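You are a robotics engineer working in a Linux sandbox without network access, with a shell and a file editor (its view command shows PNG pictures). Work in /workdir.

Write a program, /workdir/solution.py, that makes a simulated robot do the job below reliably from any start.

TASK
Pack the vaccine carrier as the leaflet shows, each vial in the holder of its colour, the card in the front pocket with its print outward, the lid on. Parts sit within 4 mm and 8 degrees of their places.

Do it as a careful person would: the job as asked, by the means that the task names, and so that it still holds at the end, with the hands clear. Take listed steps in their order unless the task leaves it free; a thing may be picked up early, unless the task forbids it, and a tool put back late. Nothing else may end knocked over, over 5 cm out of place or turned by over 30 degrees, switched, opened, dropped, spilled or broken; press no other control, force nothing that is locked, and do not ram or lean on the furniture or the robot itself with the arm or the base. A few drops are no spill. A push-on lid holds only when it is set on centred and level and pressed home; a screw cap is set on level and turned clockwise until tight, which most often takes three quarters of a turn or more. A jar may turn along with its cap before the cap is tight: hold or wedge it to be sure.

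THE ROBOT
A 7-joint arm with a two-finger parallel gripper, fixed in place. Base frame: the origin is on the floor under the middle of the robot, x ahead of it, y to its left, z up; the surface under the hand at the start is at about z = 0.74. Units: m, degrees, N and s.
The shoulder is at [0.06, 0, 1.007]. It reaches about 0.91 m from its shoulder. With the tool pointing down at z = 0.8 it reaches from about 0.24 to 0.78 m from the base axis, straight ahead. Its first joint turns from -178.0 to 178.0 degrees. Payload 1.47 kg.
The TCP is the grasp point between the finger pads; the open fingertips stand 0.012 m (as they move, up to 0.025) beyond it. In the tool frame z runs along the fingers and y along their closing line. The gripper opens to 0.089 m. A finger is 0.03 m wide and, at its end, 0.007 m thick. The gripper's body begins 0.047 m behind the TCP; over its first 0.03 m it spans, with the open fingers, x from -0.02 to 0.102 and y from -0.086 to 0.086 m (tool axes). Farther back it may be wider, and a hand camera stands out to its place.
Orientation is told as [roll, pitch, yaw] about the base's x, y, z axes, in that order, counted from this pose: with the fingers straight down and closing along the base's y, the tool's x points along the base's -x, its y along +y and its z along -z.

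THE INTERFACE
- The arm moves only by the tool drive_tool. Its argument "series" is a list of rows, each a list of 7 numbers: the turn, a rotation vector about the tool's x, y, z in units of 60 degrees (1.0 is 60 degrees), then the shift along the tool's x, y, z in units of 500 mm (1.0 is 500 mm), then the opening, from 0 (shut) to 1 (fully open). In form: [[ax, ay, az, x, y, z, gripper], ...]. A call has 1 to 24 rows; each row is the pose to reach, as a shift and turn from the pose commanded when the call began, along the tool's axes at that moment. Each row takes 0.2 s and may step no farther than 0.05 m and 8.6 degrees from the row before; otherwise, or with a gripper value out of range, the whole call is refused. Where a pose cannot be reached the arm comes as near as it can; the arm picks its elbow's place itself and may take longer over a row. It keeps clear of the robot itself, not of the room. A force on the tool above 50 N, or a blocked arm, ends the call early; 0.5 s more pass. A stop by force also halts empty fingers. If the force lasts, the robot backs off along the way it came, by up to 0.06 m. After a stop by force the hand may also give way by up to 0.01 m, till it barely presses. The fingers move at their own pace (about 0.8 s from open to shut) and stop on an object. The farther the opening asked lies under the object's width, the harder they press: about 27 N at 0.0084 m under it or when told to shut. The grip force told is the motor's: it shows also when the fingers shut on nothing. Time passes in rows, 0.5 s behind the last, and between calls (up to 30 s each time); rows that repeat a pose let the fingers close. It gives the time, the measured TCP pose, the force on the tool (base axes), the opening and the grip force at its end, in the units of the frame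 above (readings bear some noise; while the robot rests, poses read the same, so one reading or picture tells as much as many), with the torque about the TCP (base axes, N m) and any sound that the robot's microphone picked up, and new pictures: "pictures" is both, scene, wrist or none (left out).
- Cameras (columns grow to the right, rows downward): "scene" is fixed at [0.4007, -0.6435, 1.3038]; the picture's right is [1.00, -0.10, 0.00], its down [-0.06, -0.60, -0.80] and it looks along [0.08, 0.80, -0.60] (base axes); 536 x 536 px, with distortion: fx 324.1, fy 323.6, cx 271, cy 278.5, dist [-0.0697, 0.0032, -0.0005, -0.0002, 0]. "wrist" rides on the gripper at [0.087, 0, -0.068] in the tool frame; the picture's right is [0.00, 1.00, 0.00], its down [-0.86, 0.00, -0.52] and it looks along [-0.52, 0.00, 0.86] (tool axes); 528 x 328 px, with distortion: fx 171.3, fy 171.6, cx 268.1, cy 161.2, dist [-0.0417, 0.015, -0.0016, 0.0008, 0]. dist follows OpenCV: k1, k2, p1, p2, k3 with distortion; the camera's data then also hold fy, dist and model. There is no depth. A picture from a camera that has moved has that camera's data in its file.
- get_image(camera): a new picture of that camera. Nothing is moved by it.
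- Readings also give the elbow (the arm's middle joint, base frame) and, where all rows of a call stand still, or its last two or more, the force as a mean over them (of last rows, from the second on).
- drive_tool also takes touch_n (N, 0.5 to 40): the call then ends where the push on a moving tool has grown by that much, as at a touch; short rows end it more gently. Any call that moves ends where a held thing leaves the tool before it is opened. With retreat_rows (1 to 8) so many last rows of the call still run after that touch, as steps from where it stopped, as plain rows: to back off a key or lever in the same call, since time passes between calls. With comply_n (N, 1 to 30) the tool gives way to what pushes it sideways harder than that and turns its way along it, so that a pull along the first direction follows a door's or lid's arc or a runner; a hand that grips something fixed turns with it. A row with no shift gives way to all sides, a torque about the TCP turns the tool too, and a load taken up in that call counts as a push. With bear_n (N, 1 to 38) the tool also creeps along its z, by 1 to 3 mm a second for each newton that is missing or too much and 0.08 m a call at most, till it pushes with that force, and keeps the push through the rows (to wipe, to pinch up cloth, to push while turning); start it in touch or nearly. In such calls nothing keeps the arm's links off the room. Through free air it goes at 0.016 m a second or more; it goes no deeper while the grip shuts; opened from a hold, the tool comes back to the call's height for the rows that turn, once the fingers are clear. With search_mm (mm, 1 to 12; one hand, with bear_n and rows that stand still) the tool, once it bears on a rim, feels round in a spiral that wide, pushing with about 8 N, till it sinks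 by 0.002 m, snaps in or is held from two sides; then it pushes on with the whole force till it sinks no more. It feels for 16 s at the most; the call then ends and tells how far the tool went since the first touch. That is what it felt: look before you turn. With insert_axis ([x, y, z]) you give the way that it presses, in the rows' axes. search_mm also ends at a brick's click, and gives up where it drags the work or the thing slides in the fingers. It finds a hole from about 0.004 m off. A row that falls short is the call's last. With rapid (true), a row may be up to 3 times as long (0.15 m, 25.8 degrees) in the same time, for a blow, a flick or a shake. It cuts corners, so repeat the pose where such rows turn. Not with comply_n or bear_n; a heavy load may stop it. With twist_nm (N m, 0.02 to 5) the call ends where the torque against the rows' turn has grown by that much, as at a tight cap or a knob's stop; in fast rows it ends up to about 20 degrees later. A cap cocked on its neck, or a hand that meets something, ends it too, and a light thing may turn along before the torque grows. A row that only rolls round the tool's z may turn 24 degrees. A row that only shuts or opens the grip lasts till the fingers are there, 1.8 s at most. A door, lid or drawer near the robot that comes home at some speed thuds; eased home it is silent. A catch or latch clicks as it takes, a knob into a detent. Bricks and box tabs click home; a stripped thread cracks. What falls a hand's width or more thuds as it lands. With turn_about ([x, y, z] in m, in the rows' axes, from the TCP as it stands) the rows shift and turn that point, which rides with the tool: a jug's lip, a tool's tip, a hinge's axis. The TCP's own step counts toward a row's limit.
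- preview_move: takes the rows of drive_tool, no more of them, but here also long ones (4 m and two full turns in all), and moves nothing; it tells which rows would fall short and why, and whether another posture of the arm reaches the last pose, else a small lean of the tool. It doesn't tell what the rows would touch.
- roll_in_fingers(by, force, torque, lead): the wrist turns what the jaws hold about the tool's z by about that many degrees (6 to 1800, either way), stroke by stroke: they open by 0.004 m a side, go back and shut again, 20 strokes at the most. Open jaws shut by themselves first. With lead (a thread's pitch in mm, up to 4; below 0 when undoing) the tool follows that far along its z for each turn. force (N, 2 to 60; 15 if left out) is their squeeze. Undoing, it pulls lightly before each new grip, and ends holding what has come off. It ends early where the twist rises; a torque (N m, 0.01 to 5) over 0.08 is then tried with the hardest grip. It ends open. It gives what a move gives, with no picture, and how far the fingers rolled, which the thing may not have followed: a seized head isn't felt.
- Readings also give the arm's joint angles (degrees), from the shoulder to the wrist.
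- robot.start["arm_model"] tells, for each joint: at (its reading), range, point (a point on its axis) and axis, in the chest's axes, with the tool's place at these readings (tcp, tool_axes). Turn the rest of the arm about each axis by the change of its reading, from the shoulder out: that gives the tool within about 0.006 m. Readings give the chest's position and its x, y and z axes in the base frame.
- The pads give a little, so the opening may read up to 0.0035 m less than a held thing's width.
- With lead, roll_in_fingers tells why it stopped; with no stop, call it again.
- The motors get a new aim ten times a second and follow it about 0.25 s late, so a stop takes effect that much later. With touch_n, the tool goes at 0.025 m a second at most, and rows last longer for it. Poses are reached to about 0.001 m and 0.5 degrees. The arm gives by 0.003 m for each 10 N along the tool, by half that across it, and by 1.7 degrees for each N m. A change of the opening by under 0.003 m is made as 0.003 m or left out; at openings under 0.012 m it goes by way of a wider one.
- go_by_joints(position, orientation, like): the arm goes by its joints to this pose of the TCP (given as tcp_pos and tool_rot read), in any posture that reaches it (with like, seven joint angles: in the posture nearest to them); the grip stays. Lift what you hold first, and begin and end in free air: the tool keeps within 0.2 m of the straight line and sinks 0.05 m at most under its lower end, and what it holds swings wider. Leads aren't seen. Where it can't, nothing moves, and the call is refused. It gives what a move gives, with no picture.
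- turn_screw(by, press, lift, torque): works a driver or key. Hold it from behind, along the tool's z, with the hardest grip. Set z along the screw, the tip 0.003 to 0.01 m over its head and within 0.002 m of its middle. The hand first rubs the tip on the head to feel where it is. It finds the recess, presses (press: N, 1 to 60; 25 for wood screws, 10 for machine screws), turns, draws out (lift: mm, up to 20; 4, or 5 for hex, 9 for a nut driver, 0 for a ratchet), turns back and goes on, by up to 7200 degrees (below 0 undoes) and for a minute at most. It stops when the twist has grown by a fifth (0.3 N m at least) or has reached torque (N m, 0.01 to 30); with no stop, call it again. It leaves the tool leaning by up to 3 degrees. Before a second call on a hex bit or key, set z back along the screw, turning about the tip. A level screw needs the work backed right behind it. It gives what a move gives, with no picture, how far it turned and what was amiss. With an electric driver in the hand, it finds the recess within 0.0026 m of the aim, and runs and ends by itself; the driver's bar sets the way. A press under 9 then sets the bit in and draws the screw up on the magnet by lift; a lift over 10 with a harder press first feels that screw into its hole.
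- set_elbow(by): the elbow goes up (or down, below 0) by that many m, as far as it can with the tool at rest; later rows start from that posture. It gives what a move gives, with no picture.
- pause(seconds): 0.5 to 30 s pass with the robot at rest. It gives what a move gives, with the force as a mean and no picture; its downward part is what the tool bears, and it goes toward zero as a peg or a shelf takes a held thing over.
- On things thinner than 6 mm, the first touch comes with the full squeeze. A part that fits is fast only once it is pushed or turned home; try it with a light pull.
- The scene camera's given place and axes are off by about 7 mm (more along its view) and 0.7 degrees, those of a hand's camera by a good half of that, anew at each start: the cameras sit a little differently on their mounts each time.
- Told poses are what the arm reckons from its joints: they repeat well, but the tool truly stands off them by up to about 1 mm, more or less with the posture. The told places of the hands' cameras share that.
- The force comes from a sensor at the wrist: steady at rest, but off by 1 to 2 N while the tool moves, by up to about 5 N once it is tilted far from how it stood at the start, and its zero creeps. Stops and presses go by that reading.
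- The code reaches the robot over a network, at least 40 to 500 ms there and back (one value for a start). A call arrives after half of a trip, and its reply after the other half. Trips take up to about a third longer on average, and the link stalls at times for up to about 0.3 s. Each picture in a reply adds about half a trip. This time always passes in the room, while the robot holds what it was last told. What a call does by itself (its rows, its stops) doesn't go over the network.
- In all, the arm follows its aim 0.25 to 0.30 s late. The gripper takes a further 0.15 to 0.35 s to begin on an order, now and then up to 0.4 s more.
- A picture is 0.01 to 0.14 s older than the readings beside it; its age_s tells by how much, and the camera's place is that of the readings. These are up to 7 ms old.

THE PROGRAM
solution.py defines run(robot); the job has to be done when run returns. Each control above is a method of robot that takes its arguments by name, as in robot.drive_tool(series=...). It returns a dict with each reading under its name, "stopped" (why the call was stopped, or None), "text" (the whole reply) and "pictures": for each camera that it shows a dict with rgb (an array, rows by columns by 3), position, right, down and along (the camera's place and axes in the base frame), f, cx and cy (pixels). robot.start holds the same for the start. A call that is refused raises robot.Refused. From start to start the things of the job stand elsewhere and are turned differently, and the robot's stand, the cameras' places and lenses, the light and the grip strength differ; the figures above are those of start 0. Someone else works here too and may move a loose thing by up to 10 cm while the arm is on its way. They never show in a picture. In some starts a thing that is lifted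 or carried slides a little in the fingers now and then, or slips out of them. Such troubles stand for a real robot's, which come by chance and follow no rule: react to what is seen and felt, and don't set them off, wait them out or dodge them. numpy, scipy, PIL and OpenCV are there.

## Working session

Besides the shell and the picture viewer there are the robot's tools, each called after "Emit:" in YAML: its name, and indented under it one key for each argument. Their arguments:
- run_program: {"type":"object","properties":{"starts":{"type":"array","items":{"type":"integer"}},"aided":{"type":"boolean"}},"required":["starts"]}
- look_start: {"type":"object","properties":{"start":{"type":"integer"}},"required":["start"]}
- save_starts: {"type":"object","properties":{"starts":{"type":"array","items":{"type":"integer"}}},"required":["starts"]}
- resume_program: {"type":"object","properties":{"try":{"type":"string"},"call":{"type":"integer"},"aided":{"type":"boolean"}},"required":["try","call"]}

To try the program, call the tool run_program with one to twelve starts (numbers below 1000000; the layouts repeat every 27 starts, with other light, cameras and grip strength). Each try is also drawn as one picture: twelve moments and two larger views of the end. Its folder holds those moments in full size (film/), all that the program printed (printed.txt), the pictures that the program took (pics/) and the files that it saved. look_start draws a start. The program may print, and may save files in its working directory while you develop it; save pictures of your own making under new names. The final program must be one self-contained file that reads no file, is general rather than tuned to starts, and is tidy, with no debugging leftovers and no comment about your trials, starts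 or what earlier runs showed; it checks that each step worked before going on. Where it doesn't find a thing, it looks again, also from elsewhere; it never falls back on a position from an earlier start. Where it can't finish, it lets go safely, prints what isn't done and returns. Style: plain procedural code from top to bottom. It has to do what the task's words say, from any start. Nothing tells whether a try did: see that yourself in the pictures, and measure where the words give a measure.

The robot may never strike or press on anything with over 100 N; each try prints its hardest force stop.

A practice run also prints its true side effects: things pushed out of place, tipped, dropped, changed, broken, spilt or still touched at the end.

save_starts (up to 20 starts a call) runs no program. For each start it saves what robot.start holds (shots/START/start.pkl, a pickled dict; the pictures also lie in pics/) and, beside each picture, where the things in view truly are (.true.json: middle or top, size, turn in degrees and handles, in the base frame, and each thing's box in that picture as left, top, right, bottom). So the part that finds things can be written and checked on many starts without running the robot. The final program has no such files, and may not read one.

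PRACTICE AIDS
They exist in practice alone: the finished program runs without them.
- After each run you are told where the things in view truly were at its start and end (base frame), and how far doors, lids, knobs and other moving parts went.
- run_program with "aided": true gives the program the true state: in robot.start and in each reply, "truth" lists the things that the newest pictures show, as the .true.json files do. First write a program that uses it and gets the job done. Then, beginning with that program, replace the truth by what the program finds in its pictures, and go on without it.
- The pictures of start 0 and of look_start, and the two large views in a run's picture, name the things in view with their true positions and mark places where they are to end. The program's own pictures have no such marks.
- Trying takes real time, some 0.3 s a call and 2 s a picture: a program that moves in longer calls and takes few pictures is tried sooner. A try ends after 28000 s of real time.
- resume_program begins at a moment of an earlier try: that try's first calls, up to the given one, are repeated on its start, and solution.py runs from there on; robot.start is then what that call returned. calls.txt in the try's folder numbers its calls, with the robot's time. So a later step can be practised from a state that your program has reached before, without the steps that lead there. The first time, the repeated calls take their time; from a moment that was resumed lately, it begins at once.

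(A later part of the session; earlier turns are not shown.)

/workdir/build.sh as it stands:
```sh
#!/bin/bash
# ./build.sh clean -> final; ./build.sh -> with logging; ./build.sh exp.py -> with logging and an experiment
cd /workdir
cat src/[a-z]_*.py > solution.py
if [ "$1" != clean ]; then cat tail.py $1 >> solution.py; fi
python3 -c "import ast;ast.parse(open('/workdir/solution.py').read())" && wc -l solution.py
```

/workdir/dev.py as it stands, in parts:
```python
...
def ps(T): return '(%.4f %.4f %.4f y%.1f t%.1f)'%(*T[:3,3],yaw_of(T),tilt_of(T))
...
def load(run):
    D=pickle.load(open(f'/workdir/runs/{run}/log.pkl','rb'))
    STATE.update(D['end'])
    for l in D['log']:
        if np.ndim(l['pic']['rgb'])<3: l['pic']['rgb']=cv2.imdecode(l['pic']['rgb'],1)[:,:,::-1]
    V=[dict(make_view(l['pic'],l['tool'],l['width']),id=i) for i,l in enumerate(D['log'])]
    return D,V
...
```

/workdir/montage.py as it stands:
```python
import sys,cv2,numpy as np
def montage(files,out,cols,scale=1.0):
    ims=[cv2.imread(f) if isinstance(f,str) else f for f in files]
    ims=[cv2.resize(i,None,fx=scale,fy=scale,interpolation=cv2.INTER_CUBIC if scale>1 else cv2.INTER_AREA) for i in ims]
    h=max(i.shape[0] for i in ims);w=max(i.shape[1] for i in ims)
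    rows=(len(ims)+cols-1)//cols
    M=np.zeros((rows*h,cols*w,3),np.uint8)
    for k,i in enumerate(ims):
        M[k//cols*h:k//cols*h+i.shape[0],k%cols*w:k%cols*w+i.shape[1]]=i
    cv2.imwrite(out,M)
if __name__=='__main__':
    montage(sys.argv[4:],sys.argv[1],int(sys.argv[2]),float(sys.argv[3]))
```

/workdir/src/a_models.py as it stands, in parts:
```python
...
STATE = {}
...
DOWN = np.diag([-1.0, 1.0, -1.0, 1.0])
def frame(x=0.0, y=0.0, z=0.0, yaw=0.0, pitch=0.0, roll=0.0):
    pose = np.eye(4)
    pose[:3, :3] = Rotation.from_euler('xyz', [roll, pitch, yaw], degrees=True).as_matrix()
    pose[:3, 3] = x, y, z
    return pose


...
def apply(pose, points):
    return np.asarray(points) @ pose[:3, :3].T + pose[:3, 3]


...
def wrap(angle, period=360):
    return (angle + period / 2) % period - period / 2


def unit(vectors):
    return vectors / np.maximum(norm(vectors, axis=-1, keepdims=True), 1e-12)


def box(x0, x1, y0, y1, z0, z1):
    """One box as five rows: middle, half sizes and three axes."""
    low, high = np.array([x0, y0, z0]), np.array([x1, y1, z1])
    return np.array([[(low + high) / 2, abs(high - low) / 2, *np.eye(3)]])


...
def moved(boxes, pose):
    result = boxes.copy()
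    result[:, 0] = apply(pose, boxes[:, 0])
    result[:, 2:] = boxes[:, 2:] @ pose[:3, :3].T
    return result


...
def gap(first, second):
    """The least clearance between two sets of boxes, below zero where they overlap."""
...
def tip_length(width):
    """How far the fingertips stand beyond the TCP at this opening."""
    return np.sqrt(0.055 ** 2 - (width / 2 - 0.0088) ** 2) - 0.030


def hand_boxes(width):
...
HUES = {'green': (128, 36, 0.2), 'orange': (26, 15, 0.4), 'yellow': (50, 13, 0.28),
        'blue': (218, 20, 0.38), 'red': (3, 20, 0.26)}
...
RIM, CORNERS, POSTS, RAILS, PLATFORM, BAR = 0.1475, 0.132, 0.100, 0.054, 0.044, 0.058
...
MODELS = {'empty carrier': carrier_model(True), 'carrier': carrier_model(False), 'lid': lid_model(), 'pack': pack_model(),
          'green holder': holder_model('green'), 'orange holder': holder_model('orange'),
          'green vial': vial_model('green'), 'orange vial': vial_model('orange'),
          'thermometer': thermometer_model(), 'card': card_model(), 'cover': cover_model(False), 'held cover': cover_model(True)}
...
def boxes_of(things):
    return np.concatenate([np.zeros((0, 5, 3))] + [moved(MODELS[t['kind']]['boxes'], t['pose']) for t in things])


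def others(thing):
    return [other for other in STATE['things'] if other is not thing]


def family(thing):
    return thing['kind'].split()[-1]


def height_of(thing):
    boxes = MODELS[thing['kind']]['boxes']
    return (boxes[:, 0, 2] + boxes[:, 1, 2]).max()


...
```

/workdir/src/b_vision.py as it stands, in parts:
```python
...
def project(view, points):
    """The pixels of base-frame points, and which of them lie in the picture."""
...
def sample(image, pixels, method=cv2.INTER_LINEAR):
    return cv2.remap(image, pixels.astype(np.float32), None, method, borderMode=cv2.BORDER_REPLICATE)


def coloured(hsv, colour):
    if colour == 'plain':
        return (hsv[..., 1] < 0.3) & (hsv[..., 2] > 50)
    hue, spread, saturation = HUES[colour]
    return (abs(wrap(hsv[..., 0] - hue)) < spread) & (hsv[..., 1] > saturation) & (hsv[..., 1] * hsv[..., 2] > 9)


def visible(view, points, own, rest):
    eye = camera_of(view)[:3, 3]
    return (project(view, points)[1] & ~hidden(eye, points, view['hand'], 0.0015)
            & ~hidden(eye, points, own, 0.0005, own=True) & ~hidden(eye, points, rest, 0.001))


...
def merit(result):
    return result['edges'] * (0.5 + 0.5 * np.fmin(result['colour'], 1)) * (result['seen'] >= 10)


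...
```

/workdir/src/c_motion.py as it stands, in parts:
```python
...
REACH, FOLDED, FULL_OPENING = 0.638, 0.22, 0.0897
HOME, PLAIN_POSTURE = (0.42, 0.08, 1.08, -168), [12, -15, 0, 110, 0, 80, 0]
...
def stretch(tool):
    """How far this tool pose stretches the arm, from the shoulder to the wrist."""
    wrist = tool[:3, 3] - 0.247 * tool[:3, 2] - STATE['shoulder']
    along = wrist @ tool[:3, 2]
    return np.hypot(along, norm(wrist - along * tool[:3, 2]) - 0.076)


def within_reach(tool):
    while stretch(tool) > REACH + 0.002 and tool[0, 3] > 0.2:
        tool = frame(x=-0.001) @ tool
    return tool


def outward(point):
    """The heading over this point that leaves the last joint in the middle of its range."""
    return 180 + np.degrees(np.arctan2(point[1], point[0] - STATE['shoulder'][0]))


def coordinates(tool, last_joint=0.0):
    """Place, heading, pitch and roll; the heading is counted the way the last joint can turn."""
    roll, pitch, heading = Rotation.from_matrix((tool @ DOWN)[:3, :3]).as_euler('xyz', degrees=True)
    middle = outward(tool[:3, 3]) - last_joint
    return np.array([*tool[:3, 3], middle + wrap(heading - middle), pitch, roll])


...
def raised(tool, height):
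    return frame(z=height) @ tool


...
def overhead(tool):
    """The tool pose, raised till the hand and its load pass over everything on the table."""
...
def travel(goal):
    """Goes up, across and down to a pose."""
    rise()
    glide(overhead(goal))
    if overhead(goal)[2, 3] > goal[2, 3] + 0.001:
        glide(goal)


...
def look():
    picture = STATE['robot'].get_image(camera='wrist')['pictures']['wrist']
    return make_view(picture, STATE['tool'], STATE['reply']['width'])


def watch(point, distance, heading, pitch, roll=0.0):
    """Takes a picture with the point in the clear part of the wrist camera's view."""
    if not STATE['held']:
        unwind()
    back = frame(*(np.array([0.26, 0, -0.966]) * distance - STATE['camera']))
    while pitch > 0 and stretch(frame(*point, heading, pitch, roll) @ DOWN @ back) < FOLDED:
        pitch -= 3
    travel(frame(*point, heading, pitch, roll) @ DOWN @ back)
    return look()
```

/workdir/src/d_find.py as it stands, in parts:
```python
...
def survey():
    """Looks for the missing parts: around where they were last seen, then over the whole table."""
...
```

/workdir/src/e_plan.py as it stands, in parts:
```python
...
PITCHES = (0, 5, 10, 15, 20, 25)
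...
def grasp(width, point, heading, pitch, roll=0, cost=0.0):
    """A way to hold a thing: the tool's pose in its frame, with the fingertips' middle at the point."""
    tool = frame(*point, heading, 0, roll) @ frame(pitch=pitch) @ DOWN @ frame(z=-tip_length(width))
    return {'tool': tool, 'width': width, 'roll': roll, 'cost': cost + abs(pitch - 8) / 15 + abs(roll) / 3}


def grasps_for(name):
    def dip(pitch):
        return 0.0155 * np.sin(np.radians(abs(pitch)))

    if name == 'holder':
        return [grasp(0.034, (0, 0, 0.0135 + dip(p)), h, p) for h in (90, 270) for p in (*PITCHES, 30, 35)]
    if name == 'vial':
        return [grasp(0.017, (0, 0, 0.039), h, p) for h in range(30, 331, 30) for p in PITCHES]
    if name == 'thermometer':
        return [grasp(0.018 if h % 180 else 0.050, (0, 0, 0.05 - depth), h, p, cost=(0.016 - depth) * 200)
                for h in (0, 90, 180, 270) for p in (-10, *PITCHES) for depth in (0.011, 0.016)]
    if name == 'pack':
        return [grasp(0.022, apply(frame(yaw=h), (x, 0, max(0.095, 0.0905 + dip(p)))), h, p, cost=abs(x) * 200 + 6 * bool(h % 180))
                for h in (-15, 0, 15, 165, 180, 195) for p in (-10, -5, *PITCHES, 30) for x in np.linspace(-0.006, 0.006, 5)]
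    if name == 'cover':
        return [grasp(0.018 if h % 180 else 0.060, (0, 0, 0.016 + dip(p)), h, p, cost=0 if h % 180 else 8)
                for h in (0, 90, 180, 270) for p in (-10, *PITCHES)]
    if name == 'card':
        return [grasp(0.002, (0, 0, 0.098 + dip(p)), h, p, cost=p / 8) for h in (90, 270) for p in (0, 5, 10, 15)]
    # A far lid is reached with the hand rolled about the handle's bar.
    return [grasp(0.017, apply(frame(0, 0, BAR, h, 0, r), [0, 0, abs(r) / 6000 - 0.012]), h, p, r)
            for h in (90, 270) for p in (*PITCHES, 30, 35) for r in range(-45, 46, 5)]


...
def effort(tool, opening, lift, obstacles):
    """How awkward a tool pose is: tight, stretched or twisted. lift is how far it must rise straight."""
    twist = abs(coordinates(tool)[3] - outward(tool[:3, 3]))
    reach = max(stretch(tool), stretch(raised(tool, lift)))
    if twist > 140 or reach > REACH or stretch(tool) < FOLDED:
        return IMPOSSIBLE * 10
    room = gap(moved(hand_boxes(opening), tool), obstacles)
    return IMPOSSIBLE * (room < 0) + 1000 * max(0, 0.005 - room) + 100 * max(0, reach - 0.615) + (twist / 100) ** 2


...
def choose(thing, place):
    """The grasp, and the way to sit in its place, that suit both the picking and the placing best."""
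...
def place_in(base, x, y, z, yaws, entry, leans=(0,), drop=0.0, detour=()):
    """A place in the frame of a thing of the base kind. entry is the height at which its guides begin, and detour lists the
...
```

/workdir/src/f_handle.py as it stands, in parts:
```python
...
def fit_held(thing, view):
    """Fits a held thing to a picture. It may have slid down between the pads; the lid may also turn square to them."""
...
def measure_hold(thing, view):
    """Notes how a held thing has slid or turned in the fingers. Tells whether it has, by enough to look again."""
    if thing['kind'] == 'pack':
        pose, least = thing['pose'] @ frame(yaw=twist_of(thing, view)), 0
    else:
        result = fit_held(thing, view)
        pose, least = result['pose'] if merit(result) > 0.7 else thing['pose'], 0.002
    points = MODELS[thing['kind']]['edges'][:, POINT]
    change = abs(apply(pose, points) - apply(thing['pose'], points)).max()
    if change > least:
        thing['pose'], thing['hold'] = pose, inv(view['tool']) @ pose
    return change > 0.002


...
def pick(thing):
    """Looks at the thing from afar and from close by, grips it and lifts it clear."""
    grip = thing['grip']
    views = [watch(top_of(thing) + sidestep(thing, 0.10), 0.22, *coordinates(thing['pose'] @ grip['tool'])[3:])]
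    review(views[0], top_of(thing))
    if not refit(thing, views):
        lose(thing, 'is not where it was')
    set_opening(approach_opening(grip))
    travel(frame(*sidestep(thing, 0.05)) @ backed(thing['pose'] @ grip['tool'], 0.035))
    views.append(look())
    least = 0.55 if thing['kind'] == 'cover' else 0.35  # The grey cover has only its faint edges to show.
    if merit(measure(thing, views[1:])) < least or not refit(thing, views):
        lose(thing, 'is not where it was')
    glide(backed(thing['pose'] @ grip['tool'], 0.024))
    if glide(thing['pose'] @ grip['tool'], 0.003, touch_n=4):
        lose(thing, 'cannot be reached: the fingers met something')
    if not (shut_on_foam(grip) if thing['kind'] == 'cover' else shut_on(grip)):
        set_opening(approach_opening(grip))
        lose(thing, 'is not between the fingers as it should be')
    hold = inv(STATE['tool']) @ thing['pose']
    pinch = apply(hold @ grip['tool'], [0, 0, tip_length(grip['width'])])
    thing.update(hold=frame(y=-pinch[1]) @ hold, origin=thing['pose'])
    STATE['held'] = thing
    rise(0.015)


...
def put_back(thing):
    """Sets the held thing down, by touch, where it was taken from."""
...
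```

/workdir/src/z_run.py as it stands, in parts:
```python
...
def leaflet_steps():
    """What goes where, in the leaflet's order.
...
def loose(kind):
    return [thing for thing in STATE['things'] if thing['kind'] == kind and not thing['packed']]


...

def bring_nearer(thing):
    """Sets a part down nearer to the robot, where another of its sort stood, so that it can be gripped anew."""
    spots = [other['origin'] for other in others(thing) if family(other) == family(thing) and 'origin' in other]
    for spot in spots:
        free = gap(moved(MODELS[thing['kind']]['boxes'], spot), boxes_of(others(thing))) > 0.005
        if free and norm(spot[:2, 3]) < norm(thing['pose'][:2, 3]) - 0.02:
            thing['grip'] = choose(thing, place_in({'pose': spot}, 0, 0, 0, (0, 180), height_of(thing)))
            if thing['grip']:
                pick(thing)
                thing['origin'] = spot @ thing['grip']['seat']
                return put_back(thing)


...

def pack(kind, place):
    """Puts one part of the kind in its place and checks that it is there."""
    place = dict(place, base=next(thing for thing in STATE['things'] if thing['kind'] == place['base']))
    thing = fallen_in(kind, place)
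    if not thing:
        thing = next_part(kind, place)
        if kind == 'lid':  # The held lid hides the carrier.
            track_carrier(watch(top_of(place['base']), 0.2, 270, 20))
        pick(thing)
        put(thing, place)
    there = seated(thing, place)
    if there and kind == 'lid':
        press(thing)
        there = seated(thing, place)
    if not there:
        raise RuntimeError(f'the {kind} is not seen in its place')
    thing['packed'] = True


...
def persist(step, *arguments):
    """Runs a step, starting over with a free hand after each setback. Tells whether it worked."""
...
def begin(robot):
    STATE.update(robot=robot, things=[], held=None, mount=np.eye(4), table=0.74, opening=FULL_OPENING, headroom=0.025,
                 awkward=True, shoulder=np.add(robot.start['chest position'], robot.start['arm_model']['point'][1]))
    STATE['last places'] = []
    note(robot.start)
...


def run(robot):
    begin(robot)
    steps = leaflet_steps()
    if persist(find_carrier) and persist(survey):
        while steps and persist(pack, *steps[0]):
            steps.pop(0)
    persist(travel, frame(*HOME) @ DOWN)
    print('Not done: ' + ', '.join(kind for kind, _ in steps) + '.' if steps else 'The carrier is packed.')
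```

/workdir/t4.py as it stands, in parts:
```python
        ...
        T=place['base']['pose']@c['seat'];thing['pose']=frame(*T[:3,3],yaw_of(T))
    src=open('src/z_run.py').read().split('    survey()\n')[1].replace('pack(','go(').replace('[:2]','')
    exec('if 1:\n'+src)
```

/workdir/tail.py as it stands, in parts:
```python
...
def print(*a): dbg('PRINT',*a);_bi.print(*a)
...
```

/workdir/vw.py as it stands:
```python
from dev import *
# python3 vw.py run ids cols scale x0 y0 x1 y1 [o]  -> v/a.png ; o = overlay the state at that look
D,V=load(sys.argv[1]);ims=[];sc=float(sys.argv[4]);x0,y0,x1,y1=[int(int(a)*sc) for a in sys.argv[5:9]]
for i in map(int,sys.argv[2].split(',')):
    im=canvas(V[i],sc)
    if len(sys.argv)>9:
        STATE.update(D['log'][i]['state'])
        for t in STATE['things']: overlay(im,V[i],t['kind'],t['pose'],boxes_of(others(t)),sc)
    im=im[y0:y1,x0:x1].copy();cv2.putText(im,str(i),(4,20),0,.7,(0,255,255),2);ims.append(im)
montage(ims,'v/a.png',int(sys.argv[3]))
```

```bash
cd /workdir && python3 - <<'E'
p='src/b_vision.py';s=open(p).read()
old=s[s.index("def coloured"):s.index("def visible")]
new='''def coloured(hsv, colour):
    chroma = hsv[..., 1] * hsv[..., 2]
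    if colour == 'plain':
        return ((hsv[..., 1] < 0.3) | (chroma < 22)) & (hsv[..., 2] > 20)
    hue, spread, saturation = HUES[colour]
    return (abs(wrap(hsv[..., 0] - hue)) < spread) & (hsv[..., 1] > saturation) & (chroma > 9)


'''
open(p,'w').write(s.replace(old,new))
E
python3 reg.py 028 033 039 | grep "pack\|thermo\|cover\|lid"; python3 vw.py 028_start44 70 1 2.5 150 60 390 260 o
```

```text
('close', 'cover') 38 med 0.83 0.00(28:35:79) 0.32(28:134:90) 0.42(39:1028:81) 0.67(33:70:79) 0.74(39:1004:79)
('close', 'lid') 38 med 0.92 0.00(39:1019:90) 0.10(33:72:89) 0.81(39:1019:106) 0.83(33:54:89) 0.85(28:32:89) rms [0.82 0.41 0.55] max [1.8 0.7 1.2]
('close', 'pack') 122 med 0.81 0.53(28:44:70) 0.57(39:61:71) 0.60(28:35:67) 0.65(39:61:67) 0.65(33:54:68) rms [0.44 0.46 0.74] max [1.3 1.4 2.1]
('close', 'thermometer') 30 med 0.90 0.62(33:73:59) 0.66(39:1004:59) 0.70(39:73:60) 0.72(28:32:59) 0.72(28:35:59) rms [0.44 0.37 0.75] max [1.  0.9 1.6]
('ghost', 'cover') 37 med -0.21 -0.60(39:1028:81) -0.37(28:134:95) -0.35(28:33:84) -0.32(28:134:90) -0.31(28:30:83)
('ghost', 'lid') 28 med -0.04 -0.44(33:69:90) -0.33(39:1005:102) -0.23(28:134:119) -0.20(28:41:95) -0.14(39:1004:89)
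('ghost', 'pack') 68 med -0.11 -0.46(33:72:64) -0.44(28:30:64) -0.35(28:134:63) -0.34(39:1005:85) -0.33(39:1004:67)
('ghost', 'thermometer') 20 med -0.00 -0.11(39:1028:60) -0.10(28:41:65) -0.07(39:1004:59) -0.07(39:1019:59) -0.06(28:30:60)
('held', 'thermometer') 40 med 0.73 0.35(39:1004:60) 0.40(28:33:60) 0.54(28:32:60) 0.60(39:73:61) 0.61(28:35:60) rms [0.82 0.43 0.99] max [2.1 1.5 2.9]
```

View /workdir/v/a.png

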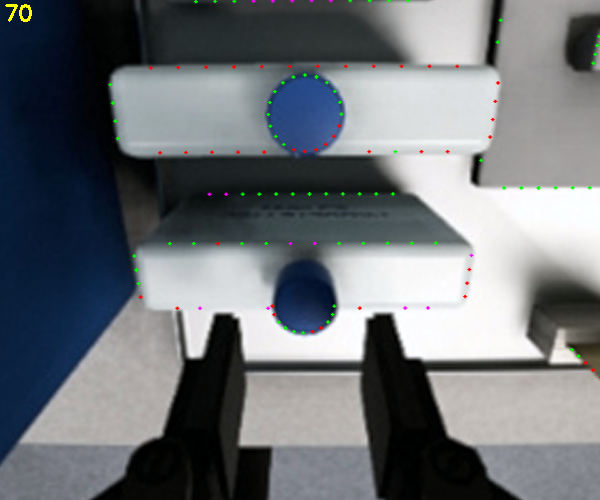

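```bash
cd /workdir && cat > t35.py <<'E'
from dev import *
D,V=load('039_start1024');STATE.update(D['log'][10]['state']);ims=[]
for i,(x0,y0) in (6,(0.40,-0.33)),(8,(0.36,0.33)):
    xs,ys=np.meshgrid(x0+np.arange(800)*.0005,y0+np.arange(880)*.0005)
    im=np.clip(sample(V[i]['rgb'],project(V[i],np.stack([xs,ys,xs*0+.750],-1))[0]),0,255).astype(np.uint8)[:,:,::-1].copy()
    for t in STATE['things']:
        b=MODELS[t['kind']]['boxes'][0]
        c=apply(t['pose'],[b[0]+b[1]*[a,c,0] for a,c in((1,1),(1,-1),(-1,-1),(-1,1))])
        cv2.polylines(im,[((c[:,:2]-[x0,y0])/.0005).astype(np.int32)],True,(0,0,255))
    for k in range(0,880,100): cv2.putText(im,'%.2f'%(y0+k*.0005),(0,k+4),0,.45,(0,255,255));cv2.putText(im,'|%.2f'%(x0+k*.0005),(k-2,870),0,.45,(0,255,255))
    ims.append(im)
montage(ims,'v/a.png',2)
for t in STATE['things']: print(t['kind'],ps(t['pose']))
E
python3 t35.py | grep -v vial
```

```text
carrier (0.6168 0.1960 0.7409 y4.4 t0.0)
pack (0.4726 -0.0360 0.7449 y0.0 t0.0)
pack (0.5969 -0.0356 0.7435 y0.1 t0.0)
pack (0.6586 -0.0358 0.7442 y-0.1 t0.0)
pack (0.5342 -0.0356 0.7445 y-0.1 t0.0)
thermometer (0.4921 -0.1597 0.7441 y75.1 t0.0)
card (0.4656 -0.2155 0.7443 y-0.4 t0.0)
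cover (0.6207 -0.1961 0.7437 y0.1 t0.0)
lid (0.6712 0.4905 0.7414 y-180.0 t0.0)
green holder (0.4813 0.6108 0.7442 y1.7 t0.0)
orange holder (0.4860 0.4548 0.7447 y1.7 t0.0)
```

View /workdir/v/a.png

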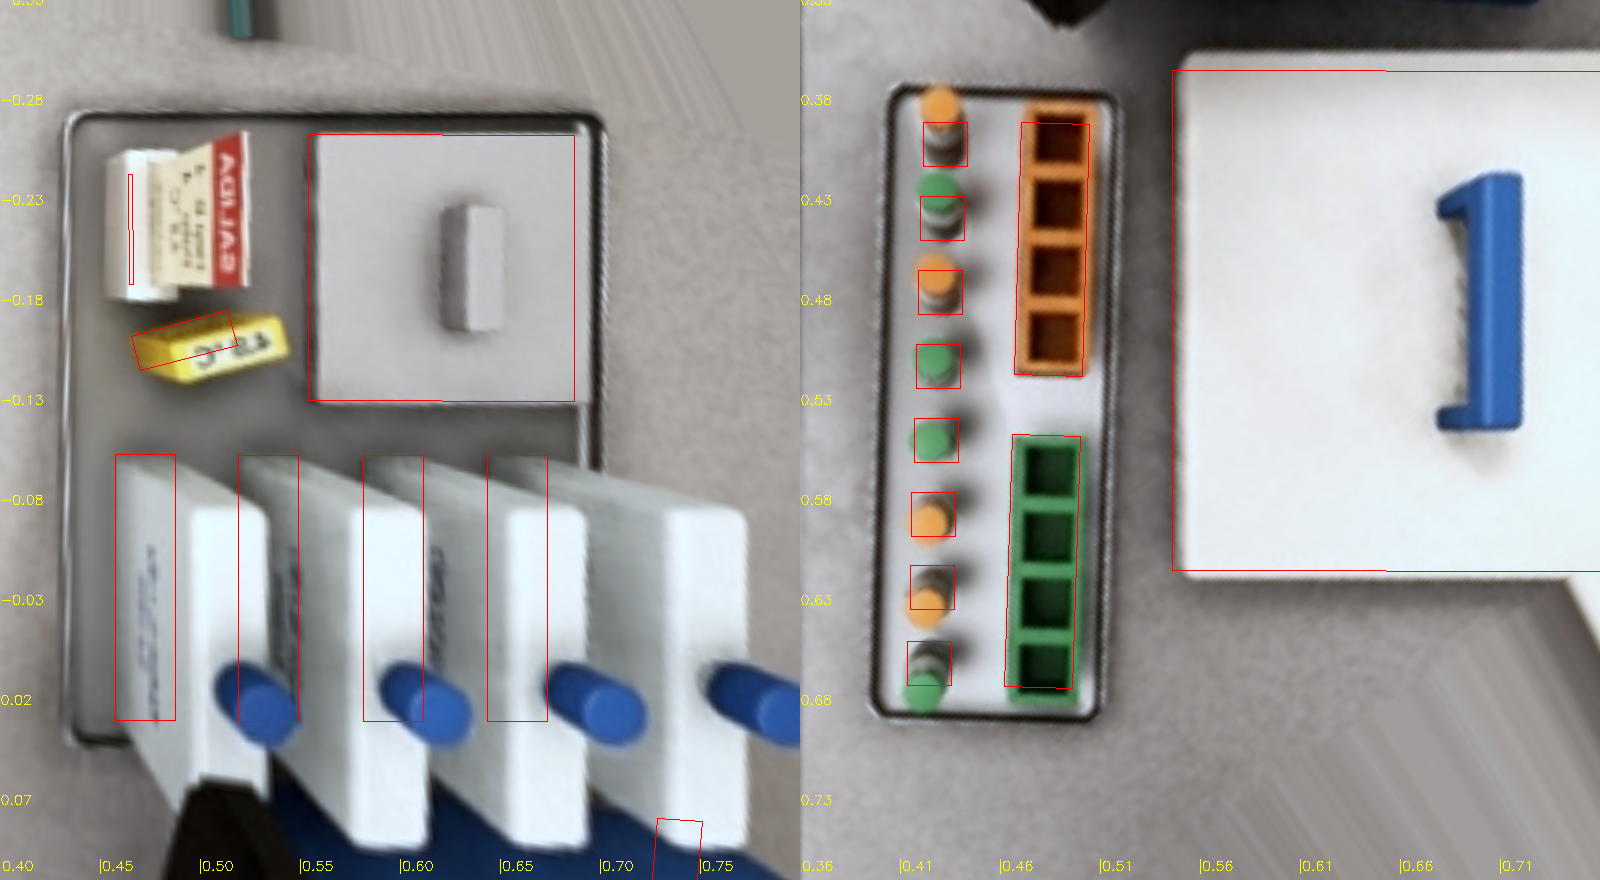

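```bash
cd /workdir && cat > states.py <<'E'
# collects the state before each step from the logged runs, one run per layout
from dev import *
out={}
for p in sorted(glob.glob('runs/0[23]*/log.pkl'))[::-1]:
    s=int(p.split('start')[1].split('/')[0])%27
    if s in out: continue
    D=pickle.load(open(p,'rb'));S={}
    for l in D['log']:
        n=sum(t['packed'] for t in l['state']['things'])-1
        if l['who']=='pick/watch' and n not in S: S[n]=l['state']
    if len(S)==18 and len(S[0]['things'])==19: out[s]=S
print(sorted(out));pickle.dump(out,open('states.pkl','wb'))
E
python3 states.py; cat > mc.py <<'E'
# python3 mc.py N steps... : random moves of the part that is next, and whether a grasp is found
from dev import *
import copy,collections
A=pickle.load(open('states.pkl','rb'));rng=np.random.default_rng(1);steps=leaflet_steps()
def corners(t):
    b=MODELS[t['kind']]['boxes'][0];return apply(t['pose'],[b[0]+b[1]*[a,c,0] for a,c in((1,1),(1,-1),(-1,-1),(-1,1))])
def area(S0,kind):
    T=S0['things'];by=lambda k:[t for t in T if k in t['kind']]
    if kind=='lid': return np.eye(4),np.array([by('holder')[0]['pose'][0,3]+.045,-1]),np.array([by('carrier')[0]['pose'][0,3]+.25,by('lid')[0]['pose'][1,3]+.23])
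    if 'vial' in kind or 'holder' in kind: F=by('holder')[0]['pose'];G=by('vial')+by('holder');m=np.array([.008,.008])
    else: F=by('cover')[0]['pose'];G=by('pack')+by('cover');m=np.array([.008,.003])
    P=apply(inv(F),np.vstack([corners(t) for t in G]))[:,:2];return F,P.min(0)-m,P.max(0)+m
def cases(N,ns):
  for n in ns:
    for lay,S in sorted(A.items()):
        kind,place=steps[n];STATE.update(copy.deepcopy(S[n]));F,lo,hi=area(S[0],kind)
        place=dict(place,base=next(t for t in STATE['things'] if t['kind']==place['base']))
        t=sorted(loose(kind),key=lambda t:t['pose'][0 if kind=='pack' else 1,3])[0];p0=t['pose'];k=0
        for _ in range(60*N):
            a,d=rng.uniform(0,6.283),rng.uniform(.03,.1);t['pose']=frame(d*np.cos(a),d*np.sin(a))@p0
            P=apply(inv(F),corners(t))[:,:2]
            if (P<lo).any() or (P>hi).any() or gap(boxes_of([t]),boxes_of(others(t)))<.008: continue
            yield n,lay,t,place,p0
            k+=1
            if k==N: break
if __name__=='__main__':
    R=collections.defaultdict(list)
    for n,lay,t,place,p0 in cases(int(sys.argv[1]),map(int,sys.argv[2:])):
        t0=time.time();c=choose(t,place);R[n].append((c and c['effort'],lay,np.round((t['pose']-p0)[:2,3]*1000).astype(int).tolist(),time.time()-t0))
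    for n,v in R.items():
        bad=[x for x in v if not x[0]];print(n,steps[n][0],len(v),'none',len(bad),'cpu %.1f'%max(x[3] for x in v),'efforts',np.percentile([x[0] for x in v if x[0]] or [0],[50,90,100]).round(1),[x[1:3] for x in bad[::1+len(bad)//6]])
E
export OMP_NUM_THREADS=1; (python3 mc.py 4 0 1 2 6 9 10 > m1.out &  python3 mc.py 4 11 12 13 14 15 17 > m2.out; wait); cat m1.out m2.out
```

```text
[0, 1, 2, 3, 4, 5, 6, 7, 8, 9, 10, 11, 12, 13, 14, 15, 16, 17, 18, 19, 20, 21, 22, 23, 24, 25, 26]
1 green holder 108 none 52 cpu 0.3 efforts [6.3 7.9 9.9] [(0, [-15, -42]), (3, [-15, -98]), (10, [-15, -34]), (13, [-17, -51]), (17, [-11, -33]), (22, [-15, -49])]
2 orange vial 108 none 0 cpu 0.1 efforts [0.3 1.  1.3] []
6 green vial 108 none 0 cpu 0.2 efforts [0.6 0.9 3.3] []
9 green vial 108 none 0 cpu 0.4 efforts [2.7 3.3 4.3] []
10 thermometer 100 none 13 cpu 0.1 efforts [ 5.2  7.  11.1] [(1, [-24, 21]), (9, [-29, -36]), (14, [-21, -42]), (15, [-10, -64]), (24, [-22, -52])]
11 pack 108 none 0 cpu 0.1 efforts [1.7 1.7 1.8] []
12 pack 108 none 0 cpu 0.2 efforts [1.9 3.4 9.9] []
13 pack 108 none 0 cpu 0.1 efforts [1.6 3.1 4.2] []
14 pack 108 none 0 cpu 0.1 efforts [1.  1.4 1.8] []
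15 cover 108 none 0 cpu 0.0 efforts [1.2 1.5 2.7] []
17 lid 108 none 2 cpu 0.1 efforts [ 7.7 14.6 19.7] [(11, [58, 47]), (26, [77, 25])]
```

```bash
cd /workdir && python3 - <<'E'
p='src/e_plan.py';s=open(p).read()
old=s[s.index("    if name == 'holder':"):s.index("    if name == 'pack':")]
new='''    if name == 'holder':
        # Where no finger fits beside a holder, its other wall is pinched, with a finger's corner in a cell.
        return ([grasp(0.034, (0, 0, 0.0135 + dip(p)), h, p) for h in (90, 270) for p in (*PITCHES, 30, 35)]
                + [grasp(0.0047, apply(frame(yaw=h), (cell - 0.0075, side, 0.0275)), h, 35, cost=10 + 100 * abs(cell))
                   for h in (90, 270) for cell in CELLS for side in (-0.0146, 0.0146)])
    if name == 'vial':
        return [grasp(0.017, (0, 0, 0.039), h, p) for h in range(30, 331, 30) for p in PITCHES]
    if name == 'thermometer':
        return [grasp(0.018 if h % 180 else 0.050, apply(frame(yaw=h), (x, 0, 0.05 - depth)), h, p, cost=(0.016 - depth + abs(x)) * 200)
                for h in (0, 90, 180, 270) for p in (-20, -10, *PITCHES, 35) for depth in (0.011, 0.016) for x in (-0.012, 0, 0.012)]
'''
open(p,'w').write(s.replace(old,new))
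E
export OMP_NUM_THREADS=1; (python3 mc.py 6 1 > m1.out &  python3 mc.py 12 10 > m2.out; wait); cat m1.out m2.out; python3 - <<'E'
from dev import *
g=grasp(0.0047,(0,0,0.0275),0,35);T=g['tool'];tip=tip_length(.0047)
print(np.round(apply(T,[[.015,0,tip],[-.015,0,tip],[.015,0,tip-.012],[-.015,0,tip-.012],[.087,0,-.068]])*1000,1))
E
```

```text
1 green holder 162 none 0 cpu 0.4 efforts [10.1 17.3 17.4] []
10 thermometer 304 none 4 cpu 0.2 efforts [ 5.1  8.7 14. ] [(6, [-30, -53]), (8, [-28, -70]), (8, [-25, -72]), (9, [-27, -50])]
[[-12.3   0.   36.1]
 [ 12.3   0.   18.9]
 [ -5.4   0.   45.9]
 [ 19.2   0.   28.7]
 [-18.1   0.  153.3]]
```

```bash
cd /workdir && python3 - <<'E'
p='src/e_plan.py';s=open(p).read()
open(p,'w').write(s.replace("cell - 0.0075","cell - 0.009"))
E
cat > t36.py <<'E'
from dev import *
import re
def wrist_box(tool):
    x,y,_=apply(inv(tool),STATE['shoulder'])
    return moved(box(-0.04,0.115,-0.095,0.095,-0.287,-0.2),tool@frame(yaw=np.degrees(np.arctan2(y,x))))
out=[]
for p in sorted(glob.glob('runs/0[23]*/log.pkl')):
    D=pickle.load(open(p,'rb'))
    for l in D['log']:
        if l['who']=='pick' and sum(t['packed'] for t in l['state']['things'])==18:
            STATE.update(l['state']);t=loose('lid')[0];tool=t['pose']@t['grip']['tool']
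            g=gap(wrist_box(tool),boxes_of(others(t)))
            if t['grip']['roll']: out.append((round(g*1000),t['grip']['roll'],p[5:-8],np.round(wrist_box(tool)[0,0],3).tolist()))
for o in sorted(out)[:5]: print(o)
print(sorted(abs(o[1]) for o in out))
E
python3 t36.py; ls runs/039_start1019/film
```

```text
(-39, 45, '039_start1019', [0.607, 0.356, 0.932])
(-4, 25, '022_start20', [0.619, 0.352, 0.972])
(-4, 25, '022_start20', [0.622, 0.351, 0.973])
(2, 20, '022_start20', [0.634, 0.346, 0.982])
(7, 20, '022_start20', [0.642, 0.305, 0.985])
[5, 5, 5, 5, 5, 10, 10, 10, 10, 10, 15, 15, 15, 15, 15, 15, 15, 15, 15, 15, 20, 20, 20, 20, 20, 20, 20, 20, 25, 25, 45]
00_0s.png
01_61s.png
02_97s.png
03_160s.png
04_253s.png
05_395s.png
06_541s.png
07_744s.png
08_918s.png
09_1130s.png
10_1322s.png
11_1602s.png
```

```bash
cd /workdir && python3 -c "
import cv2
im=cv2.imread('runs/039_start1019/film/08_918s.png');print(im.shape)
h=im.shape[0];cv2.imwrite('v/a.png',cv2.resize(im[:,:h],None,fx=900/h,fy=900/h,interpolation=cv2.INTER_CUBIC))"
```

```text
(400, 640, 3)
```

View /workdir/v/a.png

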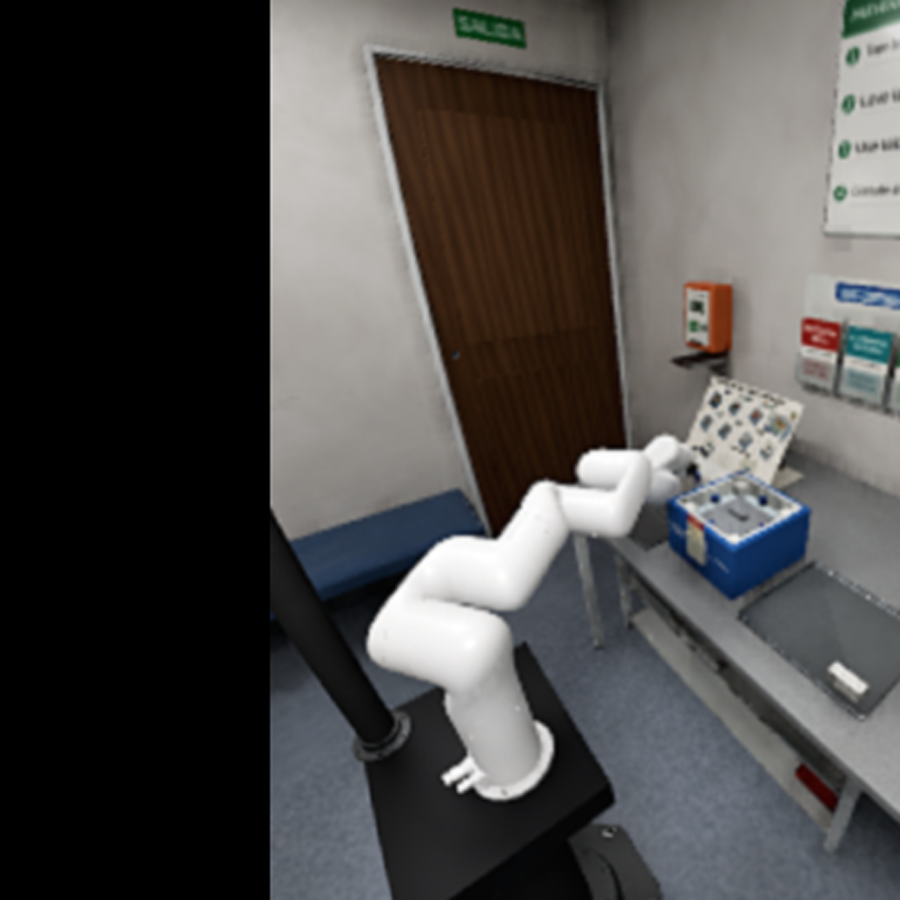

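```bash
cd /workdir && python3 - <<'E'
def sub(p,a,b):
    s=open('src/'+p).read();assert s.count(a)==1,(p,a,s.count(a));open('src/'+p,'w').write(s.replace(a,b))
sub('c_motion.py','''def within_reach(tool):
    while stretch(tool) > REACH + 0.002 and tool[0, 3] > 0.2:
        tool = frame(x=-0.001) @ tool
    return tool
''','''def within_reach(tool):
    inward = frame(*(-0.001 * unit(tool[:2, 3] - STATE['shoulder'][:2])))
    while stretch(tool) > REACH + 0.002 and norm(tool[:2, 3]) > 0.3:
        tool = inward @ tool
    return tool


def arm_boxes(tool, width):
    """The hand and the wrist, which stands off the tool's axis toward the shoulder."""
    x, y, _ = apply(inv(tool), STATE['shoulder'])
    wrist = moved(box(-0.04, 0.105, -0.075, 0.075, -0.28, -0.21), frame(yaw=np.degrees(np.arctan2(y, x))))
    return moved(np.concatenate([hand_boxes(width), wrist]), tool)
''')
sub('c_motion.py','''    travel(frame(*point, heading, pitch, roll) @ DOWN @ back)
    return look()''','''    tool = within_reach(frame(*point, heading, pitch, roll) @ DOWN @ back)
    while gap(arm_boxes(tool, STATE['opening']), boxes_of(others(STATE['held']))) < 0.012:
        tool = within_reach(raised(tool, 0.01))
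    travel(overhead(tool) if STATE['held'] else tool)
    return look()''')
sub('e_plan.py',"room = gap(moved(hand_boxes(opening), tool), obstacles)","room = gap(arm_boxes(tool, opening), obstacles)")
sub('e_plan.py','''    return [grasp(0.017, apply(frame(0, 0, BAR, h, 0, r), [0, 0, abs(r) / 6000 - 0.012]), h, p, r)
            for h in (90, 270) for p in (*PITCHES, 30, 35) for r in range(-45, 46, 5)]''','''    return [grasp(0.017, apply(frame(0, 0, BAR, h, 0, r), [x, 0, abs(r) / 6000 - 0.012]), h, p, r, cost=abs(x) * 200)
            for h in (90, 270) for p in (*PITCHES, 30, 35) for r in range(-50, 51, 5) for x in (0, -0.025)]''')
E
cat > t37.py <<'E'
from mc import *
R=[]
for n,lay,t,place,p0 in cases(8,[17]):
    c=choose(t,place);R.append((abs(c['roll']),round(abs(apply(c['tool'],[0,0,.025])[1]),3)) if c else (99,0))
    if not c: print(lay,t['pose'][:2,3].round(3))
print(sorted(collections.Counter(R).items()))
D,V=load('039_start1019');STATE.update(D['log'][94]['state']);c=choose(loose('lid')[0],dict(steps[17][1],base=STATE['carrier']));print(c and (c['effort'],c['roll'],coordinates(loose('lid')[0]['pose']@c['tool'])))
E
python3 t37.py
```

```text
6 [0.708 0.612]
10 [0.754 0.571]
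10 [0.764 0.546]
11 [0.828 0.518]
11 [0.821 0.443]
11 [0.804 0.531]
11 [0.831 0.444]
20 [0.79  0.508]
[((0, np.float64(0.0)), 75), ((5, np.float64(0.0)), 31), ((10, np.float64(0.0)), 25), ((15, np.float64(0.0)), 13), ((20, np.float64(0.0)), 14), ((25, np.float64(0.0)), 16), ((30, np.float64(0.0)), 9), ((35, np.float64(0.0)), 8), ((40, np.float64(0.0)), 10), ((45, np.float64(0.0)), 4), ((50, np.float64(0.0)), 3), ((99, 0), 8)]
(np.float64(20.92524077076113), 50, array([  0.77792753,   0.48985214,   0.81129868, 285.45772066,
        12.70000623,  51.74437158]))
```

```bash
cd /workdir && sed -i 's/for x in (0, -0.025)\]/for x in (0, 0.025)]/' src/e_plan.py && python3 t37.py | sed 's/np.float64//g'
```

```text
11 [0.828 0.518]
11 [0.804 0.531]
[((0, (0.0)), 75), ((5, (0.0)), 31), ((10, (0.0)), 25), ((15, (0.0)), 13), ((20, (0.0)), 14), ((25, (0.0)), 16), ((30, (0.0)), 9), ((35, (0.0)), 8), ((40, (0.0)), 10), ((40, (0.025)), 2), ((45, (0.0)), 4), ((45, (0.025)), 3), ((50, (0.0)), 3), ((50, (0.025)), 1), ((99, 0), 2)]
((20.92524077076113), 50, array([  0.77792753,   0.48985214,   0.81129868, 285.45772066,
        12.70000623,  51.74437158]))
```

```bash
cd /workdir && cat > ed.py <<'E'
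def sub(p,a,b):
    s=open('/workdir/src/'+p).read();assert s.count(a)==1,(p,a,s.count(a));open('/workdir/src/'+p,'w').write(s.replace(a,b))
def between(p,a,b,new):
    s=open('/workdir/src/'+p).read();open('/workdir/src/'+p,'w').write(s[:s.index(a)]+new+s[s.index(b):])
E
python3 - <<'E'
from ed import *
between('z_run.py','def bring_nearer','def pack(','''def set_aside(thing):
    """Sets a part down on the nearest free spot where one of its sort stood at first, so that it can be gripped anew."""
    spots = [other['pose'] for other in STATE['first seen'] if family(other) == family(thing)]
    for spot in sorted(spots, key=lambda pose: norm(pose[:2, 3])):
        free = gap(moved(MODELS[thing['kind']]['boxes'], spot), boxes_of(others(thing))) > 0.005
        if free and norm((spot - thing['pose'])[:2, 3]) > 0.02:
            thing['grip'] = choose(thing, place_in({'pose': spot}, 0, 0, 0, (0, 180), height_of(thing)))
            if thing['grip']:
                pick(thing)
                thing['origin'] = spot @ thing['grip']['seat']
                return put_back(thing)


def next_part(kind, place):
    """The nearest loose part of the kind that the hand can take to the place.

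    A lid that lies askew on the carrier hides it, and goes back on the table first."""
    if STATE['last places'] or not loose(kind):
        survey()
    parts = sorted(loose(kind), key=lambda thing: thing['pose'][0 if kind == 'pack' else 1, 3])
    if not parts:
        raise RuntimeError(f'no {kind} is to be seen')
    for thing in parts:
        thing['grip'] = choose(thing, place)
        if thing['grip'] and (kind != 'lid' or thing['pose'][2, 3] < STATE['table'] + POSTS):
            return thing
    set_aside(parts[0])
    raise RuntimeError(f'the {kind} cannot go straight from where it stood to its place')


''')
sub('z_run.py','''    if persist(find_carrier) and persist(survey):
''','''    if persist(find_carrier) and persist(survey):
        STATE['first seen'] = [dict(thing) for thing in STATE['things']]
''')
sub('f_handle.py','''        result = fit_held(thing, view)
        pose, least = result['pose'] if merit(result) > 0.7 else thing['pose'], 0.002
''','''        result = fit_held(thing, view)
        clear = result['edges'] > 0.45 if thing['kind'] == 'thermometer' else merit(result) > 0.7
        pose, least = result['pose'] if clear else thing['pose'], 0.002
''')
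sub('f_handle.py',"least = 0.55 if thing['kind'] == 'cover' else 0.35","least = 0.55 if thing['kind'] == 'cover' else 0.42")
E
grep -h "fit_held thermometer" runs/0{28,33,39}*/dbg.txt | sed 's/.* e\(0\|1\)/\1/' | cut -c1-4 | sort | head -8 | xargs; grep -h "SOUND" runs/0{28,33,39}*/dbg.txt | awk '{print $3,$4,$5}' | sort | uniq -c; cat exp11.py | head -40
```

```text
0.50 0.52 0.53 0.57 0.59 0.59 0.59 0.62
      1 heard: thud 


def experiment(robot):
    global grasps_for,FOAM_SQUEEZE
    begin(robot);persist(find_carrier);persist(survey)
    g0=grasps_for;grasps_for=lambda n:[g for g in g0(n) if g['width']<.03];FOAM_SQUEEZE=.85
    kind,place=leaflet_steps()[-3];pl=dict(place,base=STATE['carrier'])
    for k in range(8):
        try:
            free_hand();dbg('TRY');t=next_part(kind,pl);pick(t)
            travel(over(t,pl,RIM+.014));measure_hold(t,look());put_back(t)
        except RuntimeError as e: print('failed',e)
    for k in range(5):
        try:
            free_hand();dbg('TRY');t=next_part(kind,pl);pick(t);put(t,pl)
            ok=seated(t,pl);dbg('RESULT',ok)
        except RuntimeError as e: print('failed',e);break
    free_hand()
```

```bash
cd /workdir && cat > exp12.py <<'E'


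def experiment(robot):
    global grasps_for
    begin(robot);persist(find_carrier);persist(survey)
    STATE['first seen'] = [dict(thing) for thing in STATE['things']]
    g0=grasps_for;steps=leaflet_steps()
    def forced(n):
        G=g0(n)
        if n=='holder': return [g for g in G if g['width']<.01]
        if n=='thermometer': return [dict(g,cost=-g['cost']+8) for g in G]
        return [dict(g,cost=20-g['cost']) for g in G] if n=='lid' else G
    grasps_for=forced
    for k in 0,1,10,17: persist(pack,*steps[k])
    grasps_for=g0
    for t in STATE['things']:
        if t['kind']=='lid': t['packed']=False
    persist(pack,*steps[17]);persist(travel, frame(*HOME) @ DOWN)
E
./build.sh exp12.py
```

```text
1381 solution.py
```

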